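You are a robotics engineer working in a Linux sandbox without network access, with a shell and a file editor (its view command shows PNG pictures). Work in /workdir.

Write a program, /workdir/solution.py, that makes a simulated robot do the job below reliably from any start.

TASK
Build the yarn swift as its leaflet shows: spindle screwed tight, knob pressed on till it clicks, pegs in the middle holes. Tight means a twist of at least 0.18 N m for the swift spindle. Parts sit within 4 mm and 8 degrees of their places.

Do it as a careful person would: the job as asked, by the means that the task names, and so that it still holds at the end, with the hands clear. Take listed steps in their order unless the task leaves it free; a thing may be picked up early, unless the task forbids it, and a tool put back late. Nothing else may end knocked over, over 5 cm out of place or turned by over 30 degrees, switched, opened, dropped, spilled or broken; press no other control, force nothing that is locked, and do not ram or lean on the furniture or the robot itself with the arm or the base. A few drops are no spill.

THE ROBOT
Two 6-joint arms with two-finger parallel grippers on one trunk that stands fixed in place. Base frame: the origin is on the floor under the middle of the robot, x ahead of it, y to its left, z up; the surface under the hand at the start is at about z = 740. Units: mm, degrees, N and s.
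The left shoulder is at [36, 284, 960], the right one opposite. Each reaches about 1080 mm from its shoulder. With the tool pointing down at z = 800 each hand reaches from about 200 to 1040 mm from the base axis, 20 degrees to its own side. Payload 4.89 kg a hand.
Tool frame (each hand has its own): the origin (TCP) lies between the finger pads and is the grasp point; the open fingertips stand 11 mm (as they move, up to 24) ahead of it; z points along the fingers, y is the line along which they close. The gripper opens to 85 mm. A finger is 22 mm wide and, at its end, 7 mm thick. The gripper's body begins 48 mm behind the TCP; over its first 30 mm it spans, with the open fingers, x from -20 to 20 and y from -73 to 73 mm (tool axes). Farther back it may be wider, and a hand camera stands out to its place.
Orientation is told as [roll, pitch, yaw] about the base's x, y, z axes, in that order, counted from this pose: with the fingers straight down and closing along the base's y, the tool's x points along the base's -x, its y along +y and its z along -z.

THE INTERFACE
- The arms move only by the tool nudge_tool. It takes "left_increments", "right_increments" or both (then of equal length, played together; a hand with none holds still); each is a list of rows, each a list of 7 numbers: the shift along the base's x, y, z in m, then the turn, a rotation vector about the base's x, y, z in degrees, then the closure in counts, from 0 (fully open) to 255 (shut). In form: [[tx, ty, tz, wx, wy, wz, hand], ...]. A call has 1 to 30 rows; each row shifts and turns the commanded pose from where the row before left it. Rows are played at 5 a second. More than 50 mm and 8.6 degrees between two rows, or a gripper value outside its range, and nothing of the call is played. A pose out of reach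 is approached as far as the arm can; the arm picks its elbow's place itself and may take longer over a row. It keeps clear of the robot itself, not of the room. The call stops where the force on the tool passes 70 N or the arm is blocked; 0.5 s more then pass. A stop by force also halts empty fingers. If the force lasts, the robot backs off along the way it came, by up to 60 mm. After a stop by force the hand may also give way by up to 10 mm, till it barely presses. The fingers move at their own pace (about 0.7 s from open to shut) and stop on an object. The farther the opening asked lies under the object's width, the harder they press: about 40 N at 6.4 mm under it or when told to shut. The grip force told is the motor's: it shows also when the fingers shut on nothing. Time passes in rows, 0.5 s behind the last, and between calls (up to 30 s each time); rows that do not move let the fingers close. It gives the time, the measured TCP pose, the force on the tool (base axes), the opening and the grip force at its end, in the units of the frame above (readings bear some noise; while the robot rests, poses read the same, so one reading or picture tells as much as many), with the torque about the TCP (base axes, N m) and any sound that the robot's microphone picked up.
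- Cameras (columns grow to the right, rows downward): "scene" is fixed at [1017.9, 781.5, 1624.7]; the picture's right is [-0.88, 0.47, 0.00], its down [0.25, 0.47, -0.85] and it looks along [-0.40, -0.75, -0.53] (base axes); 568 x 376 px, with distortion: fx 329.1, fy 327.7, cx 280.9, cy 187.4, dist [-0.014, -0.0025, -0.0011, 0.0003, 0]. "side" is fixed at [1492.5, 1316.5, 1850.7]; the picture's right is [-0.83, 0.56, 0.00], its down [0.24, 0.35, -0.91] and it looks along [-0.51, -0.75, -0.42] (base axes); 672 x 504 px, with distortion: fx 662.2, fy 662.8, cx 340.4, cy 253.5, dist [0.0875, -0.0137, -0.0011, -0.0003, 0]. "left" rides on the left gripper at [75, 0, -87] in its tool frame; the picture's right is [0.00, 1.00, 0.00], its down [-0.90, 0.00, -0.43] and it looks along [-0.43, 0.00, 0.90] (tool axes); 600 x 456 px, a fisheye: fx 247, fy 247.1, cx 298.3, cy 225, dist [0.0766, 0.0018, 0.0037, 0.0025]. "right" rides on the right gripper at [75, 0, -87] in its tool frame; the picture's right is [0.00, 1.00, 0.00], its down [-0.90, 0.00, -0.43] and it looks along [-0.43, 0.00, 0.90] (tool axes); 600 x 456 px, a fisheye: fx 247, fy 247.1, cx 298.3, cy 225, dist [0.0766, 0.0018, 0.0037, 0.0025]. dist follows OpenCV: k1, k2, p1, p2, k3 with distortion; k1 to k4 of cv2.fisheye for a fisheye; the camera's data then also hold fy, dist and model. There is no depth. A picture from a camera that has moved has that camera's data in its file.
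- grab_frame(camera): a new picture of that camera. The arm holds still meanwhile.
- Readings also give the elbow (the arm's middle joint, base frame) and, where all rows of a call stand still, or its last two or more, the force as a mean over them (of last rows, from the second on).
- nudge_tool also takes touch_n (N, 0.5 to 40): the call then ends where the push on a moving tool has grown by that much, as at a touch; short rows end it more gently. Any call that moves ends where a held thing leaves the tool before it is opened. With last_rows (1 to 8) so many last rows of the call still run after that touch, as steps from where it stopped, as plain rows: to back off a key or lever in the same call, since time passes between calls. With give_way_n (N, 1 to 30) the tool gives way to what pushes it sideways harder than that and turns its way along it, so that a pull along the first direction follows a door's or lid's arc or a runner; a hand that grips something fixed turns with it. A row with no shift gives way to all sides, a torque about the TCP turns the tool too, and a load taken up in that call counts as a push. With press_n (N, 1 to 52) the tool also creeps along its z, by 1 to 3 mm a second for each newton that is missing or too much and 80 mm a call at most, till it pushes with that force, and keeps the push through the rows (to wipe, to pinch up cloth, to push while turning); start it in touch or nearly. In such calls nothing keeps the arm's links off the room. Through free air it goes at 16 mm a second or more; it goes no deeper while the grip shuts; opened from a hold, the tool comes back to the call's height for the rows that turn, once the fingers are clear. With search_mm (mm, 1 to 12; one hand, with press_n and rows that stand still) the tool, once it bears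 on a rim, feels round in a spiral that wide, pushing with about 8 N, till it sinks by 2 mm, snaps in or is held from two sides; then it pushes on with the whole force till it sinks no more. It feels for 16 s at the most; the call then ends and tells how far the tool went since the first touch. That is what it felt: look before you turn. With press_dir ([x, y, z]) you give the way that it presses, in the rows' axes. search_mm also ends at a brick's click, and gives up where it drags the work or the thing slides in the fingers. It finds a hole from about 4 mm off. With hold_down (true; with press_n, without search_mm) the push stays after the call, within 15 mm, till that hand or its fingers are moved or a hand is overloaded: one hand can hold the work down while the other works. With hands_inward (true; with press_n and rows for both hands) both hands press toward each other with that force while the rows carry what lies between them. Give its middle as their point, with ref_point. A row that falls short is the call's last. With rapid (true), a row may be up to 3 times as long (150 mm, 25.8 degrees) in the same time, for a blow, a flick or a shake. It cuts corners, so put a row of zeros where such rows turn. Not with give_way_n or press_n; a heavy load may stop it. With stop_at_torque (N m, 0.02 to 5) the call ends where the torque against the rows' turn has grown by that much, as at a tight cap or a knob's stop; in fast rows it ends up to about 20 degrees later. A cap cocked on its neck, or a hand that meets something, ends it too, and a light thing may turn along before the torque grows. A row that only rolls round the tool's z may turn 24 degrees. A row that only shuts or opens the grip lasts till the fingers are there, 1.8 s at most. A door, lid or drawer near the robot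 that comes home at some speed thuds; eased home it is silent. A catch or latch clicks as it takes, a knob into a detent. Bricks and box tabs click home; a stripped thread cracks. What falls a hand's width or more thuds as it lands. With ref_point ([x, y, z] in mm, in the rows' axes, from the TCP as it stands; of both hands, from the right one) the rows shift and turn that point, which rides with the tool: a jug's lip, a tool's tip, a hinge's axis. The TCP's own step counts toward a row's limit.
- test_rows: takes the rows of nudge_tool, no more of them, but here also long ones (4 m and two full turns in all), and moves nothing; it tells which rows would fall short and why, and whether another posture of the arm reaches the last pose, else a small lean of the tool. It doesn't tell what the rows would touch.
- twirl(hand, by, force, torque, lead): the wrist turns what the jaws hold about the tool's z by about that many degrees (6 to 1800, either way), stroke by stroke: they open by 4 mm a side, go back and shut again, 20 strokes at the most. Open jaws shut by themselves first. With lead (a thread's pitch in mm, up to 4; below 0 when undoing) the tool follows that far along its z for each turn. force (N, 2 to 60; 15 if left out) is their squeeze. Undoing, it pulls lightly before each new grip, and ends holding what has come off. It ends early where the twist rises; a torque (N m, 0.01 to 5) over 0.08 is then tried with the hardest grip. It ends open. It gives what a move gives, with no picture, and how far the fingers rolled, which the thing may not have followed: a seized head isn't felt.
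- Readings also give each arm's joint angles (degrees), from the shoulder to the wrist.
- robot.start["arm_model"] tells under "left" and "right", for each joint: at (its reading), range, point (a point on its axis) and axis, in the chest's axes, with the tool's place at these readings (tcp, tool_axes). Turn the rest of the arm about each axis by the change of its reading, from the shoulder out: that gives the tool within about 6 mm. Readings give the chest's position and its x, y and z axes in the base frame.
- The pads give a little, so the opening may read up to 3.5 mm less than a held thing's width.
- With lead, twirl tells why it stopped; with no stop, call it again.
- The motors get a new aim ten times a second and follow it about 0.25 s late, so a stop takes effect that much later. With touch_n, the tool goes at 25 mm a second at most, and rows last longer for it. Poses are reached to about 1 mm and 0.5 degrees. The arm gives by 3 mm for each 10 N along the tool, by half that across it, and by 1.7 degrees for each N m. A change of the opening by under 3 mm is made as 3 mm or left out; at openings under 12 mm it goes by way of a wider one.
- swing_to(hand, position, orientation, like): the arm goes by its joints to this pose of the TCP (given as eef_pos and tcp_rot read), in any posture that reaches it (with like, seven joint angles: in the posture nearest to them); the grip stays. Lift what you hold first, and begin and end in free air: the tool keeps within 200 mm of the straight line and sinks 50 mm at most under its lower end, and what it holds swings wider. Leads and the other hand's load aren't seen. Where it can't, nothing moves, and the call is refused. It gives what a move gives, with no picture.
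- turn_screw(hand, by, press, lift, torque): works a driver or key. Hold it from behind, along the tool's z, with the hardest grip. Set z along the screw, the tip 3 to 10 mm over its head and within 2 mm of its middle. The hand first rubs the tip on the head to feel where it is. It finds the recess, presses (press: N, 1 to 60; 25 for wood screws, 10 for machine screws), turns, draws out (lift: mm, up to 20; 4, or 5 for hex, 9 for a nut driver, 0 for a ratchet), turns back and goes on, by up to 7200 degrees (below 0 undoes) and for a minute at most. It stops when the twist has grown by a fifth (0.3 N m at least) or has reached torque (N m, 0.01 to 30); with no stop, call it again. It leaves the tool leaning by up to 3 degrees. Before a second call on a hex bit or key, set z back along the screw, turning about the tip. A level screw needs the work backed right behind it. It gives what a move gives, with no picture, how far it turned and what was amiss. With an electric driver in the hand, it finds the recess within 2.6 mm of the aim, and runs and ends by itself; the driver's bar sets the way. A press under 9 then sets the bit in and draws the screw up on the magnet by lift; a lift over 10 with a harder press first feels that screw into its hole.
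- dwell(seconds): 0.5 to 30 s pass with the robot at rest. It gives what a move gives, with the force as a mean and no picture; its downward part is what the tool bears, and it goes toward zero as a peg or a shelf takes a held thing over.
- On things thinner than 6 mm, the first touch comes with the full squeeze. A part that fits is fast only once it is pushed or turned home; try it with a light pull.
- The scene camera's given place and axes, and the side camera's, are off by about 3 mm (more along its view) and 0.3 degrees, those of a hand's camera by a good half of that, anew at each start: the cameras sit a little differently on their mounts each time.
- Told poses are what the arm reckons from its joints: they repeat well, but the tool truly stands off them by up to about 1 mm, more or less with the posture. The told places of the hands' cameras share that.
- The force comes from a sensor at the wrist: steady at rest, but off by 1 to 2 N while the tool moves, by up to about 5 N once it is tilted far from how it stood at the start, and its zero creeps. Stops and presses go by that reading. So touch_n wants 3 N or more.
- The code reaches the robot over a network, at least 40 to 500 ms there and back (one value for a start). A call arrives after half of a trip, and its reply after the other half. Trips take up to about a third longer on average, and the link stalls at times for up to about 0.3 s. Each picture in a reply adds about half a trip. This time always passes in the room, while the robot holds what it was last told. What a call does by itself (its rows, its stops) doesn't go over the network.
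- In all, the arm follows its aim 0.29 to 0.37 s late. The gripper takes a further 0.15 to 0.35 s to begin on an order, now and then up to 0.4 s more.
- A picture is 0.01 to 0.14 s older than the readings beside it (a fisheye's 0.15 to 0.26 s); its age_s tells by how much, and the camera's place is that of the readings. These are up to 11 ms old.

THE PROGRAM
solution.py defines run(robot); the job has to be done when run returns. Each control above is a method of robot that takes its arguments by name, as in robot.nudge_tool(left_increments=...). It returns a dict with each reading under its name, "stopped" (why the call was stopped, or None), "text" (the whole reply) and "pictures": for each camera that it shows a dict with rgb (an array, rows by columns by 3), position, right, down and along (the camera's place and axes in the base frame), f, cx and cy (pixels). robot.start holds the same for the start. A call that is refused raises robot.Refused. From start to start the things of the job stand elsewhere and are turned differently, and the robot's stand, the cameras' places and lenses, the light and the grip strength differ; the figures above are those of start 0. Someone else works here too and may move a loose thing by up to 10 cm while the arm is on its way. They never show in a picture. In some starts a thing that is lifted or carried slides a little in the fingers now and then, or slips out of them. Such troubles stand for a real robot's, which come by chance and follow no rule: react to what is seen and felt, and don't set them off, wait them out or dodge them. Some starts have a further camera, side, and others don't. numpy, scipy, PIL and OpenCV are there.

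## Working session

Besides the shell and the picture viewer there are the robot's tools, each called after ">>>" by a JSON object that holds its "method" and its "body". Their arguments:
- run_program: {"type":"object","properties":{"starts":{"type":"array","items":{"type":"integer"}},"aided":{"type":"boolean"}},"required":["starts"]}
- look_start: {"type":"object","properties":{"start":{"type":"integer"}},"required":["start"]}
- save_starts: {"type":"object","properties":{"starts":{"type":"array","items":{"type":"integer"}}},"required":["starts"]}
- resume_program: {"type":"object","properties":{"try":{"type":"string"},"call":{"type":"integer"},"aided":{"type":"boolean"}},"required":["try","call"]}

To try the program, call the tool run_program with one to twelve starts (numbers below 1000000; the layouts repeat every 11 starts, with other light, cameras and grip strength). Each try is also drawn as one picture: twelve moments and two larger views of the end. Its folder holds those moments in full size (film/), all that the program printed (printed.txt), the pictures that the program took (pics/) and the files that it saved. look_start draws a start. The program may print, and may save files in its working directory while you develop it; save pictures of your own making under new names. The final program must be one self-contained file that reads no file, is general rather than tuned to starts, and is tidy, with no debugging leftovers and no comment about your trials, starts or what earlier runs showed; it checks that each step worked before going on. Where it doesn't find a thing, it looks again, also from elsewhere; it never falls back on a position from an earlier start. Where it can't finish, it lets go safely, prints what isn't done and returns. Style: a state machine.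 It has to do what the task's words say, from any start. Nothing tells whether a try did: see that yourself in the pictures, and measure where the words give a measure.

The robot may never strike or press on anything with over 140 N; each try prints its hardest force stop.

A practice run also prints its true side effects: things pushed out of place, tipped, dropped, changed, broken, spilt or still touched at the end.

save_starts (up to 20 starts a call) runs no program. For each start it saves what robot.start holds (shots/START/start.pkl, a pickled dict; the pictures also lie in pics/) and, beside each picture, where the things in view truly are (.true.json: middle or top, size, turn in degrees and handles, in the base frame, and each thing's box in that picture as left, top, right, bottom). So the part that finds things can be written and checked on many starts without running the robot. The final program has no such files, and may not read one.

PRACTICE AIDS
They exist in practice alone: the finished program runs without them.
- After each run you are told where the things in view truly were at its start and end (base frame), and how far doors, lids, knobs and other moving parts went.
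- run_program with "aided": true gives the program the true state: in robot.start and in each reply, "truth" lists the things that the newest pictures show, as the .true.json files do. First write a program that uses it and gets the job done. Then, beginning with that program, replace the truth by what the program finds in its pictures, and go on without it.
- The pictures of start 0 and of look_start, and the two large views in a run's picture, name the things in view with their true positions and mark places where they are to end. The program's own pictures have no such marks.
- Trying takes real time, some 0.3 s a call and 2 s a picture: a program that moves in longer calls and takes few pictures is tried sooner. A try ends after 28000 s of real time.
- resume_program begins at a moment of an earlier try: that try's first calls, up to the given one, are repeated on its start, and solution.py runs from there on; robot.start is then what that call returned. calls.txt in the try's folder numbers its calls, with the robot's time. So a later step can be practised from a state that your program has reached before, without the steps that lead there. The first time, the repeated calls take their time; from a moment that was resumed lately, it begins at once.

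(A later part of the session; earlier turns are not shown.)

```bash
cd /workdir; cat src/p1.py; cat src/p2.py
```

```text
"""Build the yarn swift in the order of its leaflet.

Lengths are in mm, angles in degrees, forces in N; poses are in the robot's base frame unless said otherwise.
The left hand does the work and its camera does the seeing; the right arm is parked out of the way.
"""
import collections
import functools
import itertools
import math
import re

import cv2
import numpy as np
from scipy.spatial import cKDTree
from scipy.spatial.transform import Rotation

TABLE = 740.0
UP = np.array([0.0, 0.0, 1.0])
SHOULDER = np.array([60.0, 420.0, 960.0])  # where the left arm's first two axes meet
REACH = 1050.0  # from the shoulder's axis, with the tool leaning outward


# ---------------------------------------------------------------- geometry

def vec(*values):
    return np.array(values, float)


def norm(v):
    return np.linalg.norm(v, axis=-1)


def unit(v):
    return v / np.maximum(norm(v), 1e-9)[..., None]


def wrap(angle, period=360.0):
    return (angle + period / 2) % period - period / 2


def turn(rotvec):
    return Rotation.from_rotvec(np.radians(rotvec)).as_matrix()


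def turn_of(R):
    return np.degrees(Rotation.from_matrix(R).as_rotvec())


def about_z(angle):
    c, s = math.cos(math.radians(angle)), math.sin(math.radians(angle))
    return np.array([[c, -s, 0], [s, c, 0], [0, 0, 1]])


def heading(v):
    return math.degrees(math.atan2(v[1], v[0]))


def towards(angle):
    return about_z(angle)[:, 0]


def tilt(v):
    """Angle between a unit vector and straight up."""
    return math.degrees(math.acos(np.clip(v[2], -1, 1)))


def stood_up(R):
    """Axes turned the shortest way until their z points up."""
    return turn(unit(np.cross(R[:, 2], UP)) * tilt(R[:, 2])) @ R


class Pose:
    def __init__(self, p=(0, 0, 0), R=np.eye(3)):
        self.p, self.R = np.array(p, float), np.array(R, float)

    def __matmul__(self, other):
        return Pose(self.p + self.R @ other.p, self.R @ other.R)

    def inv(self):
        back = np.linalg.inv(self.R)
        return Pose(-back @ self.p, back)

    def out(self, X):
        return np.asarray(X, float) @ self.R.T + self.p

    def into(self, X):
        return (np.asarray(X, float) - self.p) @ self.R

    def moved(self, shift):
        return Pose(self.p + shift, self.R)

    def raised(self, height):
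        return self.moved(height * UP)

    def below(self, z):
        return self.raised(min(0.0, z - self.p[2]))

    def spun(self, angle, centre=None):
        """This pose turned about the vertical through a point (its own origin if none is given)."""
        centre, R = self.p if centre is None else centre, about_z(angle)
        return Pose(centre + R @ (self.p - centre), R @ self.R)

    @property
    def yaw(self):
        return heading(self.R[:, 0])


def apart(a, b):
    """The distance and the angle between two poses, added up."""
    return norm(a.p - b.p) + norm(turn_of(a.R @ b.R.T))


UPRIGHT, FLIPPED, ON_SIDE = np.eye(3), turn([180, 0, 0]), turn([0, 90, 0])
FACES = [turn([roll, 0, 0]) for roll in (0, 90, 180, 270)]  # a bar along x on each of its long faces


# ---------------------------------------------------------------- shapes
# Each shape has points on its skin, points in its core, the edges seen from an eye point (places and tangents),
# a distance function and a test for which points it hides from an eye point. All are in the shape's own frame.

def ring(x, y, z, radius, count):
    a = (np.arange(count) + 0.5) * 2 * np.pi / count
    c, s = np.cos(a), np.sin(a)
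    return np.c_[x + radius * c, y + radius * s, np.full(count, z)], np.c_[-s, c, np.zeros(count)]


def line(a, b, step, trim=1.5):
    a, b = vec(*a), vec(*b)
    length = norm(b - a)
    count = max(1, int((length - 2 * trim) / step))
    t = (trim + (np.arange(count) + 0.5) * (length - 2 * trim) / count) / length
    return a + t[:, None] * (b - a), np.tile((b - a) / length, (count, 1))


def join(pairs):
    return tuple(np.concatenate(column) for column in zip(*pairs))


def lattice(lo, hi, step):
    axes = [np.linspace(a, b, math.ceil((b - a) / step) + 1) for a, b in zip(lo, hi)]
    return np.stack(np.meshgrid(*axes, indexing='ij'), -1).reshape(-1, 3)


def box_distance(excess):
    return norm(np.maximum(excess, 0)) + np.minimum(excess.max(-1), 0)


class Boxes:
    def __init__(self, boxes):
        self.boxes = [(np.minimum(a, b), np.maximum(a, b)) for a, b in np.array(boxes, float)]
        self.corners = np.array([c for box in self.boxes for c in itertools.product(*zip(*box))])
        self.radius = norm(self.corners).max()

    def distance(self, X):
        return np.min([box_distance(np.maximum(lo - X, X - hi)) for lo, hi in self.boxes], 0)

    def hides(self, X, eye, grow):
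        sight = np.where(np.abs(eye - X) < 1e-9, 1e-9, eye - X)
        hidden = np.zeros(len(X), bool)
        for lo, hi in self.boxes:
            a, b = (lo - grow - X) / sight, (hi + grow - X) / sight
            hidden |= np.maximum(np.minimum(a, b).max(1), 0) < np.minimum(np.maximum(a, b).min(1), 1)
        return hidden


class Bar(Boxes):
    """A bar along x with holes along z and, if asked, a notch in its upper half."""

    def __init__(self, length, width, height, notch=0.0, holes=(), bore=0.0):
        l, w, h, n = length / 2, width / 2, height / 2, notch / 2
        self.half = vec(l, w, h)
        super().__init__([((-l, -w, -h), (-n, w, h)), ((n, -w, -h), (l, w, h)), ((-l, -w, -h), (l, w, 0))]
                         if notch else [(-self.half, self.half)])
        top = [(l - 1, h), (n, h), (n, 0), (-n, 0), (-n, h), (1 - l, h)] if notch else [(l, h), (-l, h)]
        side = [(-l, -h), (l, -h)] + top
        pieces = []
        for (x0, z0), (x1, z1) in zip(side, side[1:] + side[:1]):
            pieces += [line((x0, y, z0), (x1, y, z1), 5) for y in (-w, w)] + [line((x0, -w, z0), (x0, w, z0), w / 8)]
        pieces += [ring(x, 0, z, bore, 16) for x in holes for z in (-h, 0 if abs(x) < n else h)]
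        self.creases = join(pieces)
        points = np.concatenate([lattice(lo, hi, 9) for lo, hi in self.boxes])
        self.skin = points[self.distance(points) > -0.1]
        self.core = lattice((6 - l, 6 - w, 0), (l - 6, w - 6, 0), w * 0.6)

    def edges(self, eye):
        return self.creases


class Leaflet(Boxes):
    """A card that leans back from the front edge of its foot; its origin is the middle of that edge."""
    STANCE = turn([-28, 0, 0])

    def __init__(self, width, height, depth):
        w = width / 2
        super().__init__([((-w, 0, 0), (w, 1, height))])
        rim = [(-w, 0, 0), (w, 0, 0), (w, 0, height), (-w, 0, height)]
        self.creases = join([line(a, b, 8) for a, b in zip(rim, rim[1:] + rim[:1])])
        foot = lattice((-w, -4, 1), (w, depth - 4, 1), 12) @ self.STANCE
        self.skin = np.r_[lattice((-w, 0, 0), (w, 0, height), 12), foot]
        self.core = lattice((10 - w, 0, 10), (w - 10, 0, height - 10), 20)

    def edges(self, eye):
        return self.creases


class Turned:
    """A part turned about z, given by its (radius, z) profile from the bottom up and the bore at its ends."""

    def __init__(self, profile, bore=0.0):
        self.profile = np.array(profile, float)
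        self.radius = norm(self.profile).max()
        self.normals = unit(np.diff(self.profile, axis=0))[:, ::-1] * (1, -1)
        self.spans = [(a[1], b[1], a[0], b[0]) for a, b in zip(self.profile, self.profile[1:]) if b[1] > a[1]]
        self.mouths = [ring(0, 0, z, bore, 24) for z in self.profile[[0, -1], 1] if bore]
        levels = [(z, r0 + (r1 - r0) * (z - z0) / (z1 - z0)) for z0, z1, r0, r1 in self.spans
                  for z in np.linspace(z0, z1, math.ceil((z1 - z0) / 6) + 1)]
        self.skin = np.concatenate([ring(0, 0, z, r, 4 + int(r))[0] for z, r in levels])
        self.core = np.concatenate([ring(0, 0, 0.93 * z, 0.6 * r + 0.5 * bore, int(r * r / 12) + 1)[0]
                                    for z, r in levels])

    def distance(self, X):
        rho, z = norm(X[:, :2]), X[:, 2]
        return np.min([box_distance(np.c_[rho - max(r0, r1), np.maximum(z0 - z, z - z1)])
                       for z0, z1, r0, r1 in self.spans], 0)

    def holds(self):
        """Places along the axis where jaws would meet the part with their middle, and its width at each."""
        def width(z, reach):
            return 2 * max(max(r0, r1) for z0, z1, r0, r1 in self.spans if z0 - reach < z < z1 + reach)

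        places = np.arange(self.profile[0, 1] + 4, self.profile[-1, 1] - 3, 9)
        return [(z, width(z, 6)) for z in places if width(z, 6) == width(z, 13)]

    def edges(self, eye):
        pieces = list(self.mouths)
        for (r, z), n0, n1 in zip(self.profile[1:], self.normals, self.normals[1:]):
            if n0[0] * n1[1] - n0[1] * n1[0] > 0:
                X, T = ring(0, 0, z, r, max(16, int(3.2 * r)))
                sight = np.c_[X[:, :2] @ eye[:2] / r - r, np.full(len(X), eye[2] - z)]
                keep = ((sight @ n0) * (sight @ n1) < 0) | ((sight @ n0 > 0) & (n0 @ n1 < 0.3))
                pieces.append((X[keep], T[keep]))
        for (r0, z0), (r1, z1), n in zip(self.profile, self.profile[1:], self.normals):
            if n[0] < 0.1 or math.hypot(r1 - r0, z1 - z0) < 3.5:
                continue
            graze = (r0 - n[1] / n[0] * (eye[2] - z0)) / max(norm(eye[:2]), 1e-6)
            for side in (-1, 1) if abs(graze) < 1 else ():
                way = towards(heading(eye) + side * math.degrees(math.acos(graze)))
                pieces.append(line(r0 * way + z0 * UP, r1 * way + z1 * UP, 2, 0.7))
        return join(pieces)

    def hides(self, X, eye, grow):
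        sight = eye - X
        rise = np.where(np.abs(sight[:, 2]) < 1e-9, 1e-9, sight[:, 2])
        nearest = -(X[:, :2] * sight[:, :2]).sum(1) / np.maximum((sight[:, :2] ** 2).sum(1), 1e-9)
        hidden = np.zeros(len(X), bool)
        for z0, z1, r0, r1 in self.spans:
            a, b = (z0 - grow - X[:, 2]) / rise, (z1 + grow - X[:, 2]) / rise
            t0, t1 = np.maximum(np.minimum(a, b), 0), np.minimum(np.maximum(a, b), 1)
            rho = norm(X[:, :2] + np.clip(nearest, t0, t1)[:, None] * sight[:, :2])
            hidden |= (t0 < t1) & (rho < (min(r0, r1) if grow < 0 else max(r0, r1)) + grow)
        return hidden


class Group:
    """Several things taken as one rigid shape."""

    def __init__(self, things, origin):
        self.members = [(t.shape, origin.inv() @ t.pose) for t in things]
        self.radius = max(norm(pose.p) + shape.radius for shape, pose in self.members)
        self.core = np.concatenate([pose.out(shape.core) for shape, pose in self.members])

    def edges(self, eye):
        seen = [(shape.edges(pose.into(eye)), pose) for shape, pose in self.members]
        return join([(pose.out(X), T @ pose.R.T) for (X, T), pose in seen])

    def hides(self, X, eye, grow):
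        return np.any([shape.hides(pose.into(X), pose.into(eye), grow) for shape, pose in self.members], 0)


# ---------------------------------------------------------------- the things of the job

class Kind:
    """A kind of thing: its shape, its colours, the attitudes it rests in (the usual one first) and how it is held.

    width: between the jaws; hold: where along its axis it is held; depth: how far the fingertips reach past that.
    """

    def __init__(self, name, shape, colours, rests, width=0.0, hold=0.0, depth=0.0):
        self.name, self.shape, self.colours, self.rests = name, shape, colours, rests
        self.width, self.hold, self.depth = width, hold, depth
        self.round = isinstance(shape, Turned)


class Thing:
    def __init__(self, kind, pose, shape=None):
        self.kind, self.pose, self.shape = kind, pose, shape or kind.shape

    @property
    def skin(self):
        return self.pose.out(self.shape.skin)

    @property
    def as_usual(self):
        """1 if the thing has its usual side up, -1 if it has that side down."""
        return self.pose.R[2] @ self.kind.rests[0][2]

    def distance(self, X):
        return self.shape.distance(self.pose.into(X))


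FOOT = Bar(240, 32, 20, 33.6, [0], 4.3)
ARM = Bar(280, 28, 16, 29.2, [-120, -90, -60, 0, 60, 90, 120], 5.2)
LOWER_FOOT = Kind('lower foot', FOOT, ['dark wood'], [UPRIGHT], 32, 0, 7)
UPPER_FOOT = Kind('upper foot', FOOT, ['dark wood'], [FLIPPED], 32, 0, 7)
LOWER_ARM = Kind('lower arm', ARM, ['light wood'], [UPRIGHT], 28, 0, 5.5)
UPPER_ARM = Kind('upper arm', ARM, ['light wood'], [FLIPPED], 28, 0, 5.5)
SPINDLE = Kind('spindle', Turned([(0, -23.5), (3.4, -23.5), (3.85, -22), (3.85, -7.9), (14.6, -7.9), (14.6, 7.9),
                                  (4.9, 7.9), (4.9, 33.4), (3.85, 33.4), (3.85, 42.7), (0, 42.7)]),
               ['brass', 'grey'], [ON_SIDE, ON_SIDE.T], 29.3, 0, 6)
WASHER = Kind('washer', Turned([(0, -4), (16, -4), (16, 4), (0, 4)], 5.6), ['grey'], [UPRIGHT, ON_SIDE], 32, 0, 2.2)
KNOB = Kind('knob', Turned([(0, -10), (13, -10), (13, 3), (11.75, 7), (8, 9), (0, 10)]),
            ['red'], [UPRIGHT, FLIPPED, ON_SIDE, ON_SIDE.T], 25.6, -3, 4)
PEG = Kind('peg', Turned([(0, -15), (5, -15), (5, 0), (9, 0), (9, 4), (6, 4), (6, 58), (4, 60), (0, 60)]),
           ['light wood'], [ON_SIDE, ON_SIDE.T, UPRIGHT], 12, 46, 12)
ROLLER = Kind('roller', Turned([(0, -22.5), (14.7, -22.5), (14.7, -17.5), (11.4, -16.3), (11.4, 16.3), (14.7, 17.5),
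                                (14.7, 22.5), (0, 22.5)], 7), ['blue'], [UPRIGHT, ON_SIDE], 29.6, 20, 15)
BLOCK = Kind('peg block', Bar(230, 44, 26), ['light wood', 'dark wood'], [UPRIGHT])
LEAFLET = Kind('leaflet', Leaflet(420, 300, 193), ['grey'], [Leaflet.STANCE, about_z(180) @ Leaflet.STANCE])
SWIFT = Kind('swift', None, ['dark wood', 'light wood', 'brass', 'grey', 'red', 'blue'], [UPRIGHT])
BLOCK_HOLES = [Pose([side * x, 0, 13]) for side in (-1, 1) for x in (-40, 5, 50, 95)]  # for the block either way round
HOLE_FLOOR = TABLE + 11  # where the tip of a peg is while it stands in the block

STEPS = [LOWER_FOOT, UPPER_FOOT, SPINDLE, WASHER, LOWER_ARM, UPPER_ARM, KNOB] + [PEG] * 4 + [ROLLER] * 4
SPINNING = (LOWER_ARM, UPPER_ARM, PEG, ROLLER)

# Where a part goes: on which parts, over which points of them, at what height, and how far it slides into place.
Seat = collections.namedtuple('Seat', 'hosts points z lead')
SEATS = {
    UPPER_FOOT: Seat([LOWER_FOOT], [(0, 0, 0)], TABLE + 10, 20),
    SPINDLE: Seat([UPPER_FOOT], [(0, 0, 0)], TABLE + 34, 10),
    WASHER: Seat([SPINDLE], [(0, 0, 38)], TABLE + 40, 35),
    LOWER_ARM: Seat([SPINDLE], [(0, 0, 38)], TABLE + 52, 27),
    UPPER_ARM: Seat([LOWER_ARM], [(0, 0, 0)], TABLE + 52, 19),
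    KNOB: Seat([SPINDLE], [(0, 0, 38)], TABLE + 73.3, 8),
    PEG: Seat([LOWER_ARM, UPPER_ARM], [(-90, 0, 0), (90, 0, 0)], TABLE + 60, 15),
    ROLLER: Seat([PEG], [(0, 0, 56)], TABLE + 86.5, 57),
}
SCREWED_HOME = TABLE + 28


# ---------------------------------------------------------------- seeing

# Middle and spread of each colour as (log red/green, log blue/green, log green), counted from the table's colour.
COLOURS = {
    'table': ((0, 0, -0.1), (0.045, 0.06, 0.5)),
< truncated lines 356-414 >
...   uv = self.project(X)
        height, width = self.usable.shape
        seen = self.usable[np.clip(uv[:, 1], 0, height - 1).astype(int), np.clip(uv[:, 0], 0, width - 1).astype(int)]
        for other in others:
            sight, offset = unit(X - self.camera.p), other.pose.p - self.camera.p
            behind = seen & (offset @ offset - (sight @ offset) ** 2 < (other.shape.radius + 2) ** 2)
            if behind.any():
                seen[behind] = ~other.shape.hides(other.pose.into(X[behind]), other.pose.into(self.camera.p), 1.0)
        return uv, seen

    def share(self, colours, uv):
        height, width = self.usable.shape
        at = np.clip(uv[:, 1] + 0.5, 0, height - 1).astype(int), np.clip(uv[:, 0] + 0.5, 0, width - 1).astype(int)
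        return sum(self.shares[colour][at] for colour in colours)

    def edges(self, thing, others, reach):
        """Match a thing's predicted edges with the nearest ones in the picture, up to `reach` pixels away.

        Gives the edge points, the pixels by which each moves across its edge for a mm along x, y and z,
        the pixels to the edge found, and that edge's strength.
        """
        eye = thing.pose.into(self.camera.p)
        X, T = thing.shape.edges(eye)
        front = ~thing.shape.hides(X, eye, -0.15)
        X, T = thing.pose.out(X[front]), T[front] @ thing.pose.R.T
        uv, seen = self.pixels(X, others)
        X, T, uv = X[seen], T[seen], uv[seen]
        if not len(X):
            return X, X, np.zeros(0), np.zeros(0)
        along = unit(self.project(X + 0.1 * T) - uv)
        across = along[:, ::-1] * (-1, 1)
        gain = np.stack([((self.project(X + 0.05 * e) - uv) * across).sum(1) / 0.05 for e in np.eye(3)], 1)
        steps = np.arange(-math.ceil(reach) - 1.5, math.ceil(reach) + 1.6, 0.5)
        grid = uv[:, None] + steps[:, None] * across[:, None]
        profile = sum(sample(self.contrast, grid + k * along[:, None]) for k in (-1, 0, 1)) / 3
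        slope = norm(profile[:, 2:] - profile[:, :-2])
        strength = (slope / ((profile[:, 2:, 0] + profile[:, :-2, 0]) / 2 + 25))[:, 1:-1]
        a, b, c = slope[:, :-2], slope[:, 1:-1], slope[:, 2:]
        offset = np.clip(steps[2:-2] + 0.25 * (a - c) / np.minimum(a - 2 * b + c, -1e-6), -50, 50)
        merit = (b >= a) * (b > c) * np.minimum(strength, 0.3) * np.exp(-0.5 * (offset / (0.6 * reach + 0.3)) ** 2)
        best = np.arange(len(X)), merit.argmax(1)
        found = merit[best] > 0
        return X, gain, found * offset[best], found * np.clip((strength[best] - 0.025) / 0.1, 0, 1)


WIDE, COARSE, FINE = (12, 9, 7, 5, 3, 2, 1.5, 1.5), (7, 5, 3, 2, 1.5, 1.5), (3, 2, 1.5, 1.5)


def spread(shift, turning, axes=np.eye(3)):
    """The weight matrix of a guess that may be off by so many mm along, and degrees about, the given axes."""
    both = np.kron(np.eye(2), axes)
    return both @ np.diag(np.r_[shift, turning] ** -2.0) @ both.T


def fit(views, guesses, others=(), reaches=COARSE, mount=None):
    """Move things, given as (thing, spread), until their edges match the views.

    With a spread for the mount, the camera's place on the hand is fitted as well.
    """
    things, size = [thing for thing, _ in guesses], 6 * len(guesses) + 6
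    prior = np.zeros((size, size))
    for i, weights in enumerate([w for _, w in guesses] + [np.eye(6) * 1e10 if mount is None else mount]):
        prior[6 * i:6 * i + 6, 6 * i:6 * i + 6] = weights
    moved = np.zeros(size)
    for reach in reaches:
        matches = []
        for view, (i, thing) in itertools.product(views, enumerate(things)):
            X, gain, offset, strength = view.edges(thing, [t for t in (*things, *others) if t is not thing], reach)
            J = np.zeros((len(X), size))
            J[:, 6 * i:6 * i + 6] = np.c_[gain, np.radians(np.cross(X - thing.pose.p, gain))]
            J[:, -6:] = -np.c_[gain @ view.camera.R, np.radians(np.cross(X - view.camera.p, gain)) @ view.camera.R]
            matches.append((J, offset, strength))
        J, offset, strength = join(matches)
        step = np.zeros(size)
        for scale in (reach / 2, reach / 3, reach / 4):
            weighted = J.T * strength / (4 * scale ** 2 + 4 * (offset - J @ step) ** 2)
            step = np.linalg.solve(weighted @ J + prior, weighted @ offset - prior @ moved)
        moved += step
        for thing, change in zip(things, step.reshape(-1, 6)):
            thing.pose = Pose(thing.pose.p + change[:3], turn(change[3:]) @ thing.pose.R)
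        for view in views if mount is not None else ():
            view.camera = view.camera @ Pose(step[-6:-3], turn(step[-3:]))


class Evidence:
    """How well the views bear out that a thing is where it is thought to be.

    shown: how much of it is in sight, counted in whole views; colour, bare: the parts of that which show its
    colours and the table's; edges: the part of its edges that is found, along the direction where that is least;
    votes: edge points found less edge points missed.
    """

    def __init__(self, views, thing, others=()):
        others = [t for t in others if t is not thing]
        core = thing.pose.out(thing.shape.core)
        colour, bare = join([(view.share(thing.kind.colours, uv[seen]), view.share(['table'], uv[seen]))
                             for view in views for uv, seen in [view.pixels(core, others)]])
        _, gain, offset, strength = join([view.edges(thing, others, 2) for view in views])
        found, way = (np.abs(offset) < 1.1) & (strength > 0.15), unit(gain[:, :2])
        self.shown = len(colour) / len(core)
        self.colour, self.bare = colour.sum() / max(len(colour), 1), bare.sum() / max(len(bare), 1)
        self.edges = np.linalg.eigvals(np.linalg.solve(way.T @ way + np.eye(2), way[found].T @ way[found])).real.min()
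        self.votes = 2 * found.sum() - len(found)
        sharp = self.votes > len(found) / 4
        coloured = self.colour > 0.2 or (sharp and self.edges > 0.6)  # glare can wash the colour out
        self.good = coloured and self.bare < 0.2 and self.edges > (0.25 if sharp else 0.4)


class Map:
    """The table seen from above, put together from several views."""
    CELL, CORNER, SIZE = 2.0, vec(200, -660), (510, 560)
    XY = CORNER + CELL * np.moveaxis(np.indices(SIZE), 0, -1)

    def __init__(self, views, area=None, screens=()):
        self.views, self.screens = views, list(screens)
        self.area = np.ones(self.SIZE, bool) if area is None else area
        self.near = cv2.dilate(self.area.astype(np.uint8), np.ones((31, 31))) > 0

    @classmethod
    def cells(cls, X):
        cells = np.rint((X[..., :2] - cls.CORNER) / cls.CELL).astype(int)
        return np.clip(cells[..., 0], 0, cls.SIZE[0] - 1), np.clip(cells[..., 1], 0, cls.SIZE[1] - 1)

    @classmethod
    def spacing(cls, *point_sets):
        """Each cell's distance from the nearest of some points."""
        empty = np.ones(cls.SIZE, np.uint8)
        for X in point_sets:
            empty[cls.cells(X)] = 0
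        return np.minimum(cls.CELL * cv2.distanceTransform(empty, cv2.DIST_L2, cv2.DIST_MASK_PRECISE), 1000)

    def shares(self, colours, z):
        """For each view, the share of some colours in each cell at a height, and whether it shows that cell.

        A view tells nothing of a cell that has a screen in front of it, or one of the same colour behind it.
        """
        X = np.c_[self.XY[self.near], np.full(self.near.sum(), z)]
        shares, shown = (np.zeros((len(self.views), *self.SIZE), np.float32) for _ in range(2))
        alike = [thing for thing in self.screens if set(thing.kind.colours) & set(colours)]
        for i, view in enumerate(self.views):
            (uv, seen), eye = view.pixels(X, self.screens), view.camera.p
            seen[seen] = view.pixels(eye + (X[seen] - eye) * (eye[2] - TABLE) / (eye[2] - z), alike)[1]
            shares[i, self.near], shown[i, self.near] = view.share(colours, uv) * seen, seen
        return shares, shown

    def layer(self, colours, z):
        shares, shown = self.shares(colours, z)
        return shares.sum(0) / np.maximum(shown.sum(0), 1)

    def table_top(self):
        """The cells that lie on the table: the convex hull of the largest patch of its colour."""
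        bare = (self.layer(['table'], TABLE) > 0.45).astype(np.uint8)
        bare = cv2.morphologyEx(bare, cv2.MORPH_OPEN, np.ones((7, 7)))
        count, labels, stats, _ = cv2.connectedComponentsWithStats(bare)
        top = np.zeros(self.SIZE, np.uint8)
        if count > 1:
            patch = cv2.findNonZero((labels == 1 + stats[1:, cv2.CC_STAT_AREA].argmax()).astype(np.uint8))
            cv2.fillConvexPoly(top, cv2.convexHull(patch), 1)
        return top > 0

    def covered(self):
        """1 in the cells that some view shows but none shows bare."""
        shares, shown = self.shares(['table'], TABLE)
        return ((shown.max(0) > 0) & (shares.max(0) < 0.2)).astype(np.uint8)

    def clutter(self, height):
        """Points that stand for whatever covers the table besides the screens, taken to be of some height."""
        cells = cv2.morphologyEx(self.covered() * self.area, cv2.MORPH_OPEN, np.ones((7, 7)))[::4, ::4] > 0
        X = np.c_[self.XY[::4, ::4][cells], np.full(cells.sum(), TABLE)]
        for thing in self.screens if len(X) else ():
            X = X[cKDTree(thing.skin[:, :2]).query(X[:, :2])[0] > 12]
        return np.concatenate([X + z * UP for z in range(15, height, 40)])

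    def candidates(self, kind, rest, level, known, count):
        """The likeliest poses of a thing that rests in some attitude at some level, by its colour and footprint."""
        skin = kind.shape.skin @ rest.T
        low = skin[skin[:, 2] < skin[:, 2].min() + (10 if kind is LEAFLET else 100)]
        middle = (low.max(0) + low.min(0)) / 2
        origin = vec(-middle[0], -middle[1], level - skin[:, 2].min())
        z = origin[2] + (middle[2] if np.ptp(low[:, 2]) < 50 else low[:, 2].max() - 6)
        layer = self.covered().astype(np.float32) if kind is LEAFLET else self.layer(kind.colours, z)
        half = int((norm(low - middle).max() + 14) / self.CELL)
        best, best_yaw = np.full(self.SIZE, -1, np.float32), np.zeros(self.SIZE)
        for yaw in [0] if kind.round and abs(rest[2, 2]) > 0.9 else np.arange(0, 180, 12 if kind.round else 3):
            cells = np.rint(((low - middle) @ about_z(yaw).T)[:, :2] / self.CELL).astype(np.int32) + half
            inside = np.zeros((2 * half + 1,) * 2, np.uint8)
            if kind.round:
                inside[cells[:, 0], cells[:, 1]] = 1
                inside = cv2.morphologyEx(inside, cv2.MORPH_CLOSE, np.ones((7, 7)))
            else:
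                cv2.fillConvexPoly(inside, cv2.convexHull(cells[:, ::-1].copy()), 1)
            around = cv2.dilate(inside, np.ones((11, 11))) - cv2.dilate(inside, np.ones((3, 3)))
            score = cv2.filter2D(layer, -1, (inside / inside.sum() - around / around.sum()).astype(np.float32))
            best_yaw[score > best] = yaw
            best = np.maximum(best, score)
        best *= self.area & (norm(self.XY - SHOULDER[:2]) < REACH + kind.shape.radius)
        peaks = (best == cv2.dilate(best, np.ones((15, 15)))) & (best > 0.2)
        X, yaws, scores = np.c_[self.XY[peaks], np.full(peaks.sum(), z)], best_yaw[peaks], best[peaks]
        free = np.all([thing.distance(X) > 2 for thing in known] + [scores > 0], 0)
        order = [i for i in np.argsort(-scores) if free[i]][:count]
        return [Pose([*X[i, :2], 0], about_z(yaws[i])) @ Pose(origin, rest) for i in order]


def resting(thing, slack=5.0, sag=0.3):
    """How a thing at rest may differ from its guessed pose: on the table it stays level unless it can rock."""
    axis = thing.pose.R[:, 2]
    if thing.kind.round and 20 < tilt(axis) < 160:
        return spread((slack, slack, 2), (0.01, 8, 2 * slack), about_z(heading(axis)))
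    if not thing.kind.round and abs(thing.pose.R[2, 0]) > 0.035:
        return spread((slack, slack, 4), (4, 4, slack))
    if thing.kind is LEAFLET or thing.pose.p[2] < TABLE + 28:
        return spread((slack, slack, sag), (0.01, 0.01, 0.01 if thing.kind.round else slack))
    return spread((slack, slack, 1), (1, 1, 0.01 if thing.kind.round else slack))


def borne(thing, others):
    """Tell whether a thing touches the table or another thing."""
    return thing.skin[:, 2].min() < TABLE + 7 or any(other.distance(thing.skin).min() < 4 for other in others)


def overlap(a, b):
    if {a.kind, b.kind} == {PEG, BLOCK} or norm(a.pose.p - b.pose.p) > a.shape.radius + b.shape.radius:
        return False
    return min(a.distance(b.pose.out(b.shape.core)).min(), b.distance(a.pose.out(a.shape.core)).min()) < -1


def pick_out(views, guesses, wanted, known):
    """Fit guessed things to the views and keep the best borne out, as many of each kind as are wanted."""
    ranked, found, wanted = [], [], list(wanted)
    for thing in guesses:
        if not any(overlap(thing, other) for other in known):
            usual = abs(thing.pose.R[2, 2] - thing.kind.rests[0][2, 2]) < 0.005
            fit(views, [(thing, resting(thing))], known, WIDE if thing.kind is LEAFLET else COARSE)
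            evidence = Evidence(views, thing, known)
            plain = evidence.good and evidence.colour > 0.45 and evidence.shown > 0.5 and evidence.votes > 0
            if plain and borne(thing, known):
                ranked.append((evidence.votes * (1 if usual else 0.6 if thing.kind.round else 0.85), thing))
    for _, thing in sorted(ranked, key=lambda pair: -pair[0]):
        if thing.kind in wanted and not any(overlap(thing, other) for other in known + found):
            wanted.remove(thing.kind)
            found.append(thing)
    return found


def variants(guess, upset):
    """The poses that a footprint leaves open: a spindle either way round; after an upset, any face and a slant."""
    kind = guess.kind
    turns = [UPRIGHT, FLIPPED] if kind is SPINDLE else [UPRIGHT]
    if upset and not kind.round:
        turns = [turn([0, pitch, 0]) @ R for R in FACES for pitch in (0, 7, -7, 15, -15)]
    elif upset and kind in (SPINDLE, PEG, ROLLER) and abs(guess.pose.R[2, 2]) < 0.5:
        turns = [turn([0, pitch, 0]) @ R for R in turns for pitch in (0, 16, -16, 32, -32)]
    for R in turns:
        thing = Thing(kind, guess.pose @ Pose(R=R))
        yield Thing(kind, thing.pose.raised(guess.skin[:, 2].min() - thing.skin[:, 2].min()))


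def search(plan, wanted, known, level=TABLE, upset=False):
    """Find things of the wanted kinds that rest at some level. They lie as usual unless they may have been upset."""
    guesses = []
    for kind in dict.fromkeys(wanted):
        count = wanted.count(kind) + (4 if upset and kind.round else 2)
        for pose in (pose for rest in kind.rests for pose in plan.candidates(kind, rest, level, known, count)):
            guesses += variants(Thing(kind, pose), upset)
    return pick_out(plan.views, guesses, wanted, known)
```

```bash
cd /workdir; cat src/p3.py; cat dev/held.py; cat dev/bias.py; cat dev/rv.py; cat dev/ed.py
```

```text
# ---------------------------------------------------------------- the arm

DOWN = np.diag([-1.0, 1.0, -1.0])
BEAM = vec(120, 960)  # x and z of the front edge of the beam that carries the arms
PARKED_ARM = vec(150, -320)  # x and y of the right upper arm while that arm is parked
CAMERA = vec(75, 0, -87)  # in the tool's frame
OPEN = 85.3


class Setback(Exception):
    """A step did not work. The job may go on after a new look."""


def tool(yaw, lean=(0, 0)):
    """The tool's axes: pointing down, turned by a yaw, then leaning its tip so many degrees along x and y."""
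    return turn([lean[1], -lean[0], 0]) @ about_z(yaw) @ DOWN


def yaw_and_lean(R):
    lean = unit(R[:2, 2]) * tilt(-R[:, 2])
    return heading((turn([-lean[1], lean[0], 0]) @ R @ DOWN)[:, 0]), lean


def outward(p):
    return unit((p - SHOULDER) * (1, 1, 0))


def fingertip(gap):
    """How far the fingertips stand ahead of the TCP."""
    return float(np.interp(gap, [18.5, 28.3, 38.4, 52.5, 68.5, OPEN], [24.5, 23.9, 23, 21, 17, 11.1]))


def pads(gap, tip):
    return Boxes([((-11, side * gap / 2, tip - 40), (11, side * (gap / 2 + 7.5), tip)) for side in (-1, 1)])


def gripper_body(gap, tip):
    knuckles = [((-20, side * gap / 2, tip - 62), (20, side * (gap / 2 + 31), tip - 34)) for side in (-1, 1)]
    return Boxes(knuckles + [((-20, -68, -95), (20, 68, -50)), ((-40, -44, -145), (40, 44, -66)),
                             ((38, -25, -125), (98, 25, -74))])


def blinds(gap):
    """Clouds of points on the pads, the fingers' links and the palm, which hide things from the hand's camera."""
    near, tip = gap / 2, fingertip(gap)
    pad, palm = lattice((-11, near, tip - 40), (11, near + 7.5, tip), 12), lattice((-40, 0, -100), (40, 40, -64), 12)
    links = np.r_[lattice((-20, near, tip - 62), (20, near + 28, tip - 38), 12),
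                  lattice((-20, 20, -100), (20, 70, -66), 12)]
    return [X * (1, side, 1) for X in (pad, palm, links) for side in (-1, 1)]


class Posture:
    """The left arm at a tool pose: its reach to spare, its first and last joint angles, and its outer links."""

    def __init__(self, pose):
        x, z = pose.R[:, 0], pose.R[:, 2]
        wrist = pose.p - 242 * z - SHOULDER
        self.swing = -heading(wrist) - math.degrees(math.asin(min(1, 134 / norm(wrist[:2]))))
        ahead, aside = towards(-self.swing), towards(90 - self.swing)
        link = unit(np.cross(z, aside))
        self.roll = heading([-link @ x, np.cross(link, x) @ z])
        out, up = (wrist - 100 * link) @ ahead, (wrist - 100 * link)[2]
        span = math.hypot(out, up)
        rise = math.atan2(up, out) + math.acos(np.clip((span ** 2 + 425 ** 2 - 392 ** 2) / (850 * span), -1, 1))
        elbow = SHOULDER + 425 * (math.cos(rise) * ahead + math.sin(rise) * UP)
        wrist, knee = SHOULDER + wrist, SHOULDER + wrist - 100 * link
        joints = np.array([wrist, knee, pose.p - 150 * z, pose.out(CAMERA)])
        free = (norm(np.maximum(joints[:2, ::2] - BEAM, 0)).min() > 85 and norm(joints[:, :2] - PARKED_ARM).min() > 145
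                and norm((joints[:2] - SHOULDER + 134 * aside)[:, :2]).min() > 160)
        self.spare = 817 - span if free and abs(self.roll) < 168 and abs(z @ aside) < 0.82 else -100
        self.links = [(pose.p - 160 * z, wrist - 15 * z, 46), (wrist, knee - 15 * link, 46),
                      (knee, knee + 120 * aside, 46), (knee + 110 * aside, knee + 170 * aside, 58),
                      (knee + 127 * aside, elbow, 58)]


def path(start, goal, step=45.0, turning=8.0):
    """Poses from one pose to another; the tool turns the way round that its last joint allows."""
    (yaw0, lean0), (yaw1, lean1) = yaw_and_lean(start.R), yaw_and_lean(goal.R)
    a, b = Posture(start), Posture(goal)
    rough = (b.roll - b.swing) - (a.roll - a.swing)
    yaw = rough + wrap(yaw1 - yaw0 - rough)
    count = max(1, math.ceil(norm(goal.p - start.p) / step), math.ceil((abs(yaw) + norm(lean1 - lean0)) / turning))
    return [Pose(start.p + t * (goal.p - start.p), tool(yaw0 + t * yaw, lean0 + t * (lean1 - lean0)))
            for t in np.arange(1, count + 1) / count]


def corners(stops):
    """The stops of a way, less the first and those that it passes straight through."""
    kept = stops[:1]
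    for stop, after in zip(stops[1:], stops[2:]):
        if all(apart(stop, pose) > 3 for pose in kept[-1:] + path(kept[-1], after, 3, 3)):
            kept.append(stop)
    return kept[1:] + stops[-1:]


class Hand:
    def __init__(self, robot, name):
        self.robot, self.name, self.reply = robot, name, robot.start
        self.aim, self.closure, self.mount, self.sounds = self.pose, 0.0, Pose(), []

    def read(self, key):
        return self.reply[f'{self.name}_{key}']

    @property
    def pose(self):
        attitude = Rotation.from_euler('xyz', self.read('tcp_rot'), degrees=True)
        return Pose(self.read('eef_pos'), attitude.as_matrix() @ DOWN)

    @property
    def gap(self):
        return self.read('finger_gap')

    def play(self, poses, **options):
        """Send the tool through poses. Gives the reason if it was stopped on the way."""
        for first in range(0, len(poses), 30):
            chunk = poses[first:first + 30]
            rows = [[*map(float, np.r_[(b.p - a.p) / 1000, turn_of(b.R @ a.R.T)]), self.closure]
                    for a, b in zip([self.aim] + chunk, chunk)]
            try:
                self.reply = self.robot.nudge_tool(**{f'{self.name}_increments': rows}, **options)
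            except self.robot.Refused as refusal:
                raise Setback(f'a move was refused: {refusal}') from refusal
            for sounds in re.findall(r'^heard: (.*)', self.reply['text'], re.MULTILINE):
                self.sounds += re.findall(r'\w+', sounds)
            stopped, self.aim = self.reply['stopped'], chunk[-1]
            if stopped or 'press_n' in options or norm(self.pose.p - self.aim.p) > 1.8:
                self.aim = self.pose
            if stopped:
                return stopped
        return None

    def go(self, *stops, step=45.0):
        """Move through free air, pausing at each corner."""
        poses = []
        for start, goal in zip((self.aim, *stops), stops):
            poses += poses[-1:] + path(start, goal, step)
        stopped = self.play(poses)
        if not stopped and norm(self.pose.p - stops[-1].p) > 4:
            stopped = self.play(path(self.aim, stops[-1], step))
        if stopped or norm(self.pose.p - stops[-1].p) > 4:
            raise Setback(f'the hand did not get there: {stopped or "out of reach"}')

    def settle(self, goal):
        """Go to a pose nearby and trim away what the arm leaves undone."""
        self.go(goal, step=20)
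        for _ in range(3):
            shift, turning = goal.p - self.pose.p, turn_of(goal.R @ self.pose.R.T)
            if norm(shift) < 0.6 and np.abs(turning).max() < 0.35:
                break
            shift, turning = shift - np.clip(shift, -0.2, 0.2), turning - np.clip(turning, -0.15, 0.15)
            self.aim = Pose(goal.p - shift, turn(-turning) @ goal.R)
            self.go(goal)

    def feel_down(self, z, touch=5, step=4):
        """Lower the TCP to a height, or until it touches something."""
        return self.play(path(self.aim, self.aim.raised(z - self.aim.p[2]), step), touch_n=touch)

    def press(self, force, poses=(), **options):
        return self.play(list(poses) or [self.aim] * 3, press_n=force, press_dir=[0, 0, -1], **options)

    def open_to(self, gap):
        self.closure = float(np.clip(255 * (1 - gap / OPEN), 0, 255))
        self.play([self.aim] * 2)

    def holds(self, width):
        return self.closure == 255 and abs(self.gap - width) < 3.6

    def look(self):
        self.play([self.aim])
        picture = self.robot.grab_frame(camera=self.name)['pictures'][self.name]
        return View(picture, self.mount, [self.pose.out(X) for X in blinds(self.gap)])


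class Space:
    """Tells how much room the arm has among things."""
    PLENTY = 14.0

    def __init__(self, things, clutter):
        self.points = np.concatenate([thing.skin for thing in things] + [clutter])
        margins = [np.full(len(thing.shape.skin), 6.0 * (thing.kind is LEAFLET)) for thing in things]
        self.margins = np.concatenate(margins + [np.full(len(clutter), 6.0)])

    def clearance(self, shape, pose):
        near = norm(self.points - pose.p) < shape.radius + 30
        return (shape.distance(pose.into(self.points[near])) - self.margins[near]).min(initial=30)

    def room(self, pose, width, spare=0.0):
        """Clearance beyond what is needed, with the jaws opened by `spare` more than `width`; below 0 it won't do."""
        posture = Posture(pose)
        fingers, body = (shape(width + spare, fingertip(width)) for shape in (pads, gripper_body))
        if posture.spare < 4 or pose.out(fingers.corners)[:, 2].min() < TABLE + 1 \
                or pose.out(body.corners)[:, 2].min() < TABLE + 5:
            return -1.0
        room = min(self.clearance(fingers, pose) - 1, self.clearance(body, pose) - 3, self.PLENTY)
        for a, b, radius in posture.links if room > 0 else ():
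            high = self.points[:, 2] > min(a[2], b[2]) - radius - 35
            X = self.points[high] - a
            along = np.clip(X @ (b - a) / norm(b - a) ** 2, 0, 1)
            room = min(room, (norm(X - along[:, None] * (b - a)) - self.margins[high]).min(initial=999) - radius - 8,
                       min(a[2], b[2]) - radius - TABLE - 10)
        return room

    def access(self, pose, width, spare, rise):
        """The least room on the way straight down to a pose."""
        room = self.PLENTY
        for height in (0, rise / 2, rise):
            room = min(room, self.room(pose.raised(height), width, spare)) if room > 0 else room
        return room

    def eased(self, pose, gap):
        """A pose itself, or the nearest one with room if it strains the arm."""
        if Posture(pose).spare >= 4:
            return pose
        yaw, lean = yaw_and_lean(pose.R)
        options = [Pose(pose.p - inward * outward(pose.p) + 5 * UP, tool(yaw + twist, part * lean))
                   for inward, twist, part in itertools.product((0, 10, 25, 50), (0, 10, -10), (1, 0.8, 0.5, 0))]
        return min((option for option in options if self.room(option, gap) > 0 and Posture(option).spare >= 8),
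                   key=lambda option: apart(option, pose), default=pose)

    def route(self, start, goal, gap, load=None, floor=0.0):
        """Stops that lead up from the start, across at the lowest clear height, and down to the goal.

        The load is a thing in the tool's frame. It is carried low for as long as nothing is in its way.
        """
        def climb(pose, z):
            top = over = pose.raised(max(0, z - pose.p[2]))
            for _ in range(40):
                top = top.raised(-8) if Posture(top).spare < 4 and top.p[2] > pose.p[2] + 8 else top
                over = over.moved(-10 * outward(over.p)) if Posture(over).spare < 12 else over
                if Posture(top).spare >= 4 and Posture(over).spare >= 12:
                    break
            return [top] if top is over else [top, over]

        def clear(pose, margin):
            if load is not None:
                carried = pose @ load.pose
                height = carried.out(load.shape.skin)[:, 2].min() - TABLE
                if min(self.clearance(load.shape, carried), height) < margin + 6:
                    return False
            return self.room(pose, gap) > margin

        def stairs(stops, margin):
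            level, steps = start.p[2] + 20, []
            for a, b in zip(stops, stops[1:]):
                poses = [a] + path(a, b, 18)
                for pair in zip(poses, poses[1:]):
                    while level < pair[0].p[2] and not all(clear(pose.below(level), margin) for pose in pair):
                        steps += [pair[0].below(level), pair[0].below(level + 25)]
                        level += 25
                steps.append(b.below(level))
            return [stops[0].below(start.p[2] + 20)] + steps

        first, lowest = self.eased(start, gap), max(floor, min(start.p[2], goal.p[2]))
        for margin, z in itertools.product((10, 2), np.arange(lowest, max(1130, lowest + 1), 15)):
            up, down = climb(first, z), climb(goal, z)[::-1]
            if clear(up[-1], margin) and clear(down[0], margin):
                for via in ([], [Pose(up[-1].p, down[0].R)], [Pose(down[0].p, up[-1].R)]):
                    stops = up + via + down
                    if all(clear(pose, margin) for a, b in zip(stops, stops[1:]) for pose in path(a, b, 18)):
                        return corners([start, first] + (stops if load is None else stairs(stops, margin)) + [goal])
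        raise Setback('there is no clear way for the hand')
exec(open('/workdir/dev/bias.py').read().split("if __name__")[0])
def allcases(kind):
    for d in sorted(glob.glob('/workdir/runs/0*')):
        run=os.path.basename(d)
        if run[:3]<'020' or not os.path.exists(d+'/snaps.pkl'): continue
        S=snaps(run); ns=list(S)
        for i,n in enumerate(ns):
            s=S[n]
            if s['state']=='align' and s['job']['held'] and s['truth']:
                try: sc=scene_at(run,n)
                except Exception: continue
                if sc.part is not None and (kind is None or sc.part.kind is kind): yield run,S[ns[i-1]]['state'],n,sc,s
_KEY = {'lower foot': 'lower', 'upper foot': 'upper', 'lower arm': 'arm', 'upper arm': 'arm', 'peg block': 'block', 'peg': 'swift peg'}
def true_of(t,s):
    mid=t.pose.out((t.shape.skin.max(0)+t.shape.skin.min(0))/2)
    c=[x for x in s['truth'] if _KEY.get(t.kind.name,t.kind.name) in x['name']]
    if not c: return mid,None
    return mid,min(c,key=lambda x:norm(vec(*x['centre'])-mid))
if __name__=='__main__':
    tot=collections.Counter()
    for run,prev,n,sc,s in allcases(None):
        if prev!='pick': continue
        mid,x=true_of(sc.part,s); tot[sc.part.kind.name]+=1
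        if x is None: continue
        o=s['reply']; Rt=Rotation.from_euler('xyz',o['left_tcp_rot'],degrees=True).as_matrix()@DOWN
        d=(vec(*x['centre'])-mid)@Rt; tt=x.get('tilt') or 0; mt=tilt(sc.part.pose.R[:,2]); dt=min(abs(tt-mt),abs(180-tt-mt))
        if norm(d)>2.8 or dt>2.5: print(run,n,sc.part.kind.name,'true-exp in tool',d,'tilt true',tt,'model',round(mt),'lean',round(tilt(-Rt[:,2])))
    print(tot)
exec(open('/workdir/dev/rv.py').read())
class R: start={'left_eef_pos':[0,0,0],'left_tcp_rot':[0,0,0],'left_finger_gap':12}
def cases(kind,pattern=('021','023','026','032')):
    for d in sorted(glob.glob('/workdir/runs/0*')):
        run=os.path.basename(d)
        if run[:3] not in pattern or not os.path.exists(d+'/snaps.pkl'): continue
        S=snaps(run); ns=list(S)
        for i,n in enumerate(ns):
            s=S[n]
            if s['state']=='align' and S[ns[i-1]]['state']=='pick' and s['job']['held'] and s['truth']:
                sc=scene_at(run,n)
                if sc.part.kind is kind and sc.to_do[0] is kind and sc.site is not None and norm((sc.part.pose.p-sc.site.p)[:2])<100: yield run,ns[i-1],n,sc,s
def job_for(sc,v):
    job=Job(R); job.scene,job.part,job.held=sc,sc.part,sc.held
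    job.hand.reply={'left_eef_pos':v.tool.p,'left_tcp_rot':Rotation.from_matrix(v.tool.R@DOWN).as_euler('xyz',degrees=True),'left_finger_gap':12}
    return job
def truths(kind,s,sc):
    T=s['truth']; part=sc.part
    me=min((x for x in T if ('swift peg' if kind is PEG else 'roller') in x['name']),key=lambda x:norm(vec(*x['centre'])-part.pose.out([0,0,22.5*(kind is PEG)])))
    if kind is PEG: c=[vec(*x['centre'])+k*90*towards(x['yaw']) for x in T if 'arm' in x['name'] for k in(-1,1)]
    else: c=[vec(*x['centre']) for x in T if 'swift peg' in x['name']]
    return vec(*me['centre']),min(c,key=lambda p:norm((p-part.pose.p)[:2]))
if __name__=='__main__':
    kind={'peg':PEG,'roller':ROLLER}[sys.argv[1]]; rows=[]
    for run,pk,n,sc,s in cases(kind):
        v=view_of(run,n); job=job_for(sc,v); part=sc.part; before=part.pose; tp,th=truths(kind,s,sc)
        host,pt=min(sc.free_seats(kind),key=lambda h:norm((h[0].pose.out(h[1])-part.pose.p)[:2]))
        try: job.find_held(v)
        except Setback: continue
        sc.locate_swift([v]); play=1 if host.kind is PEG else .3
        sc.refit([v],host,spread((.5,.5,.1),(play,play,.3)),FINE); h=host.pose.out(pt)
        ax=lambda d:(d*(1,1,0))@v.tool.R
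        rows.append((int(run.split('start')[1]),*ax(before.p-tp)[:2],*ax(part.pose.p-tp)[:2],*ax(h-th)[:2],host.pose.p[2]-(792 if kind is PEG else 800)))
    A=np.array(rows); np.set_printoptions(precision=2)
    for k in np.unique(A[:,0]):
        B=A[A[:,0]==k]; print(int(k),len(B),'pick',B[:,1:3].mean(0),'held',B[:,3:5].mean(0),'seat',B[:,5:7].mean(0),'rel',(B[:,5:7]-B[:,3:5]).mean(0),'dz',B[:,7].mean().round(2))
    for name,d in (('seat-held',A[:,5:7]-A[:,3:5]),('seat-pick',A[:,5:7]-A[:,1:3])): print(name,len(d),d.mean(0),d.std(0))
import sys,pickle,time,os,glob
sys.path.insert(0,'/workdir/dev'); import mont
exec(open('/workdir/dev/full.py').read())
np.set_printoptions(precision=1,suppress=True,linewidth=200)
KINDS={k.name:k for k in set(STEPS)|{BLOCK,LEAFLET}}
_C={}
def snaps(run):
    if run not in _C: _C[run]={s['n']:s for s in pickle.load(open(f'/workdir/runs/{run}/snaps.pkl','rb'))}
    return _C[run]
def view_of(run,n,mount=None):
    s=snaps(run)[n]; pic=dict(s['pic'])
    f=sorted(glob.glob(f'/workdir/runs/{run}/pics/*_left.png'),key=lambda f:int(os.path.basename(f).split('_')[0]))[1+list(snaps(run)).index(n)]
    pic['rgb']=cv2.imread(f)[:,:,::-1].copy(); o=s['reply']; g=o['left_finger_gap']
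    t=Pose(o['left_eef_pos'],Rotation.from_euler('xyz',o['left_tcp_rot'],degrees=True).as_matrix()@DOWN)
    v=View(pic,mount or Pose(*s['job']['mount']),[t.out(X) for X in blinds(g)]); v.rgb=pic['rgb']; v.tool=t; return v
def scene_at(run,n,held=True):
    s=snaps(run)[n]; j=s['job']; sc=Scene()
    sc.loose,sc.built,sc.fixtures=[[Thing(KINDS[k],Pose(p,Rotation.from_matrix(R).as_matrix())) for k,p,R in j[key]] for key in('loose','built','fixtures')]
    sc.clutter=j['clutter']; sc.site=j['site'] and Pose(*j['site']); sc.part=None if j['part'] is None else sc.things[j['part']]; sc.held=j['held'] and Pose(*j['held'])
    if sc.held and held:
        o=s['reply']; sc.part.pose=Pose(o['left_eef_pos'],Rotation.from_euler('xyz',o['left_tcp_rot'],degrees=True).as_matrix()@DOWN)@sc.held
    return sc
def draw(view, things, scale=2, others=(), gain=1.3):
    im = cv2.resize(np.clip(np.asarray(view.rgb)[:, :, ::-1] * gain, 0, 255).astype(np.uint8), None, fx=scale, fy=scale, interpolation=cv2.INTER_CUBIC)
    for t in things:
        X,g,off,st=view.edges(t,[o for o in list(things)+list(others) if o is not t],2)
        if len(X):
          for u,ok in zip(view.project(X),(np.abs(off)<1.1)&(st>.15)): cv2.circle(im, tuple(int(round(a)) for a in ((u + .5) * scale - .5) * 16), 14, (0, 255, 255) if ok else (255,0,255), -1, cv2.LINE_AA, 4)
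    return im
def crop(view,things,scale=3,half=(110,70),others=(),gain=1.3):
    u=view.project(things[0].pose.p); im=draw(view,things,scale,others,gain)
    return cv2.getRectSubPix(im,(2*half[0]*scale,2*half[1]*scale),tuple(float(a) for a in u*scale))
PAL=dict(table=(60,160,60),blue=(255,0,0),red=(0,0,255),grey=(230,230,230),brass=(0,255,255),black=(40,40,40)); PAL['light wood']=(120,190,240); PAL['dark wood']=(30,60,130)
def labels(v):
    im=sum(v.shares[k][...,None]*np.array(c) for k,c in PAL.items())+(1-sum(v.shares.values()))[...,None]*np.array((255,0,255))
    im[~v.usable]*=.4
    return im.astype(np.uint8)
def ev(e): return {k:round(float(v),2) for k,v in vars(e).items()}
def sub(f,pairs):
    s=open(f).read()
    for a,b in pairs:
        if isinstance(a,tuple): i=s.index(a[0]); j=s.index(a[1],i); s=s[:i]+b+s[j:]
        else:
            assert s.count(a)==1,(f,a,s.count(a)); s=s.replace(a,b)
    open(f,'w').write(s)
```

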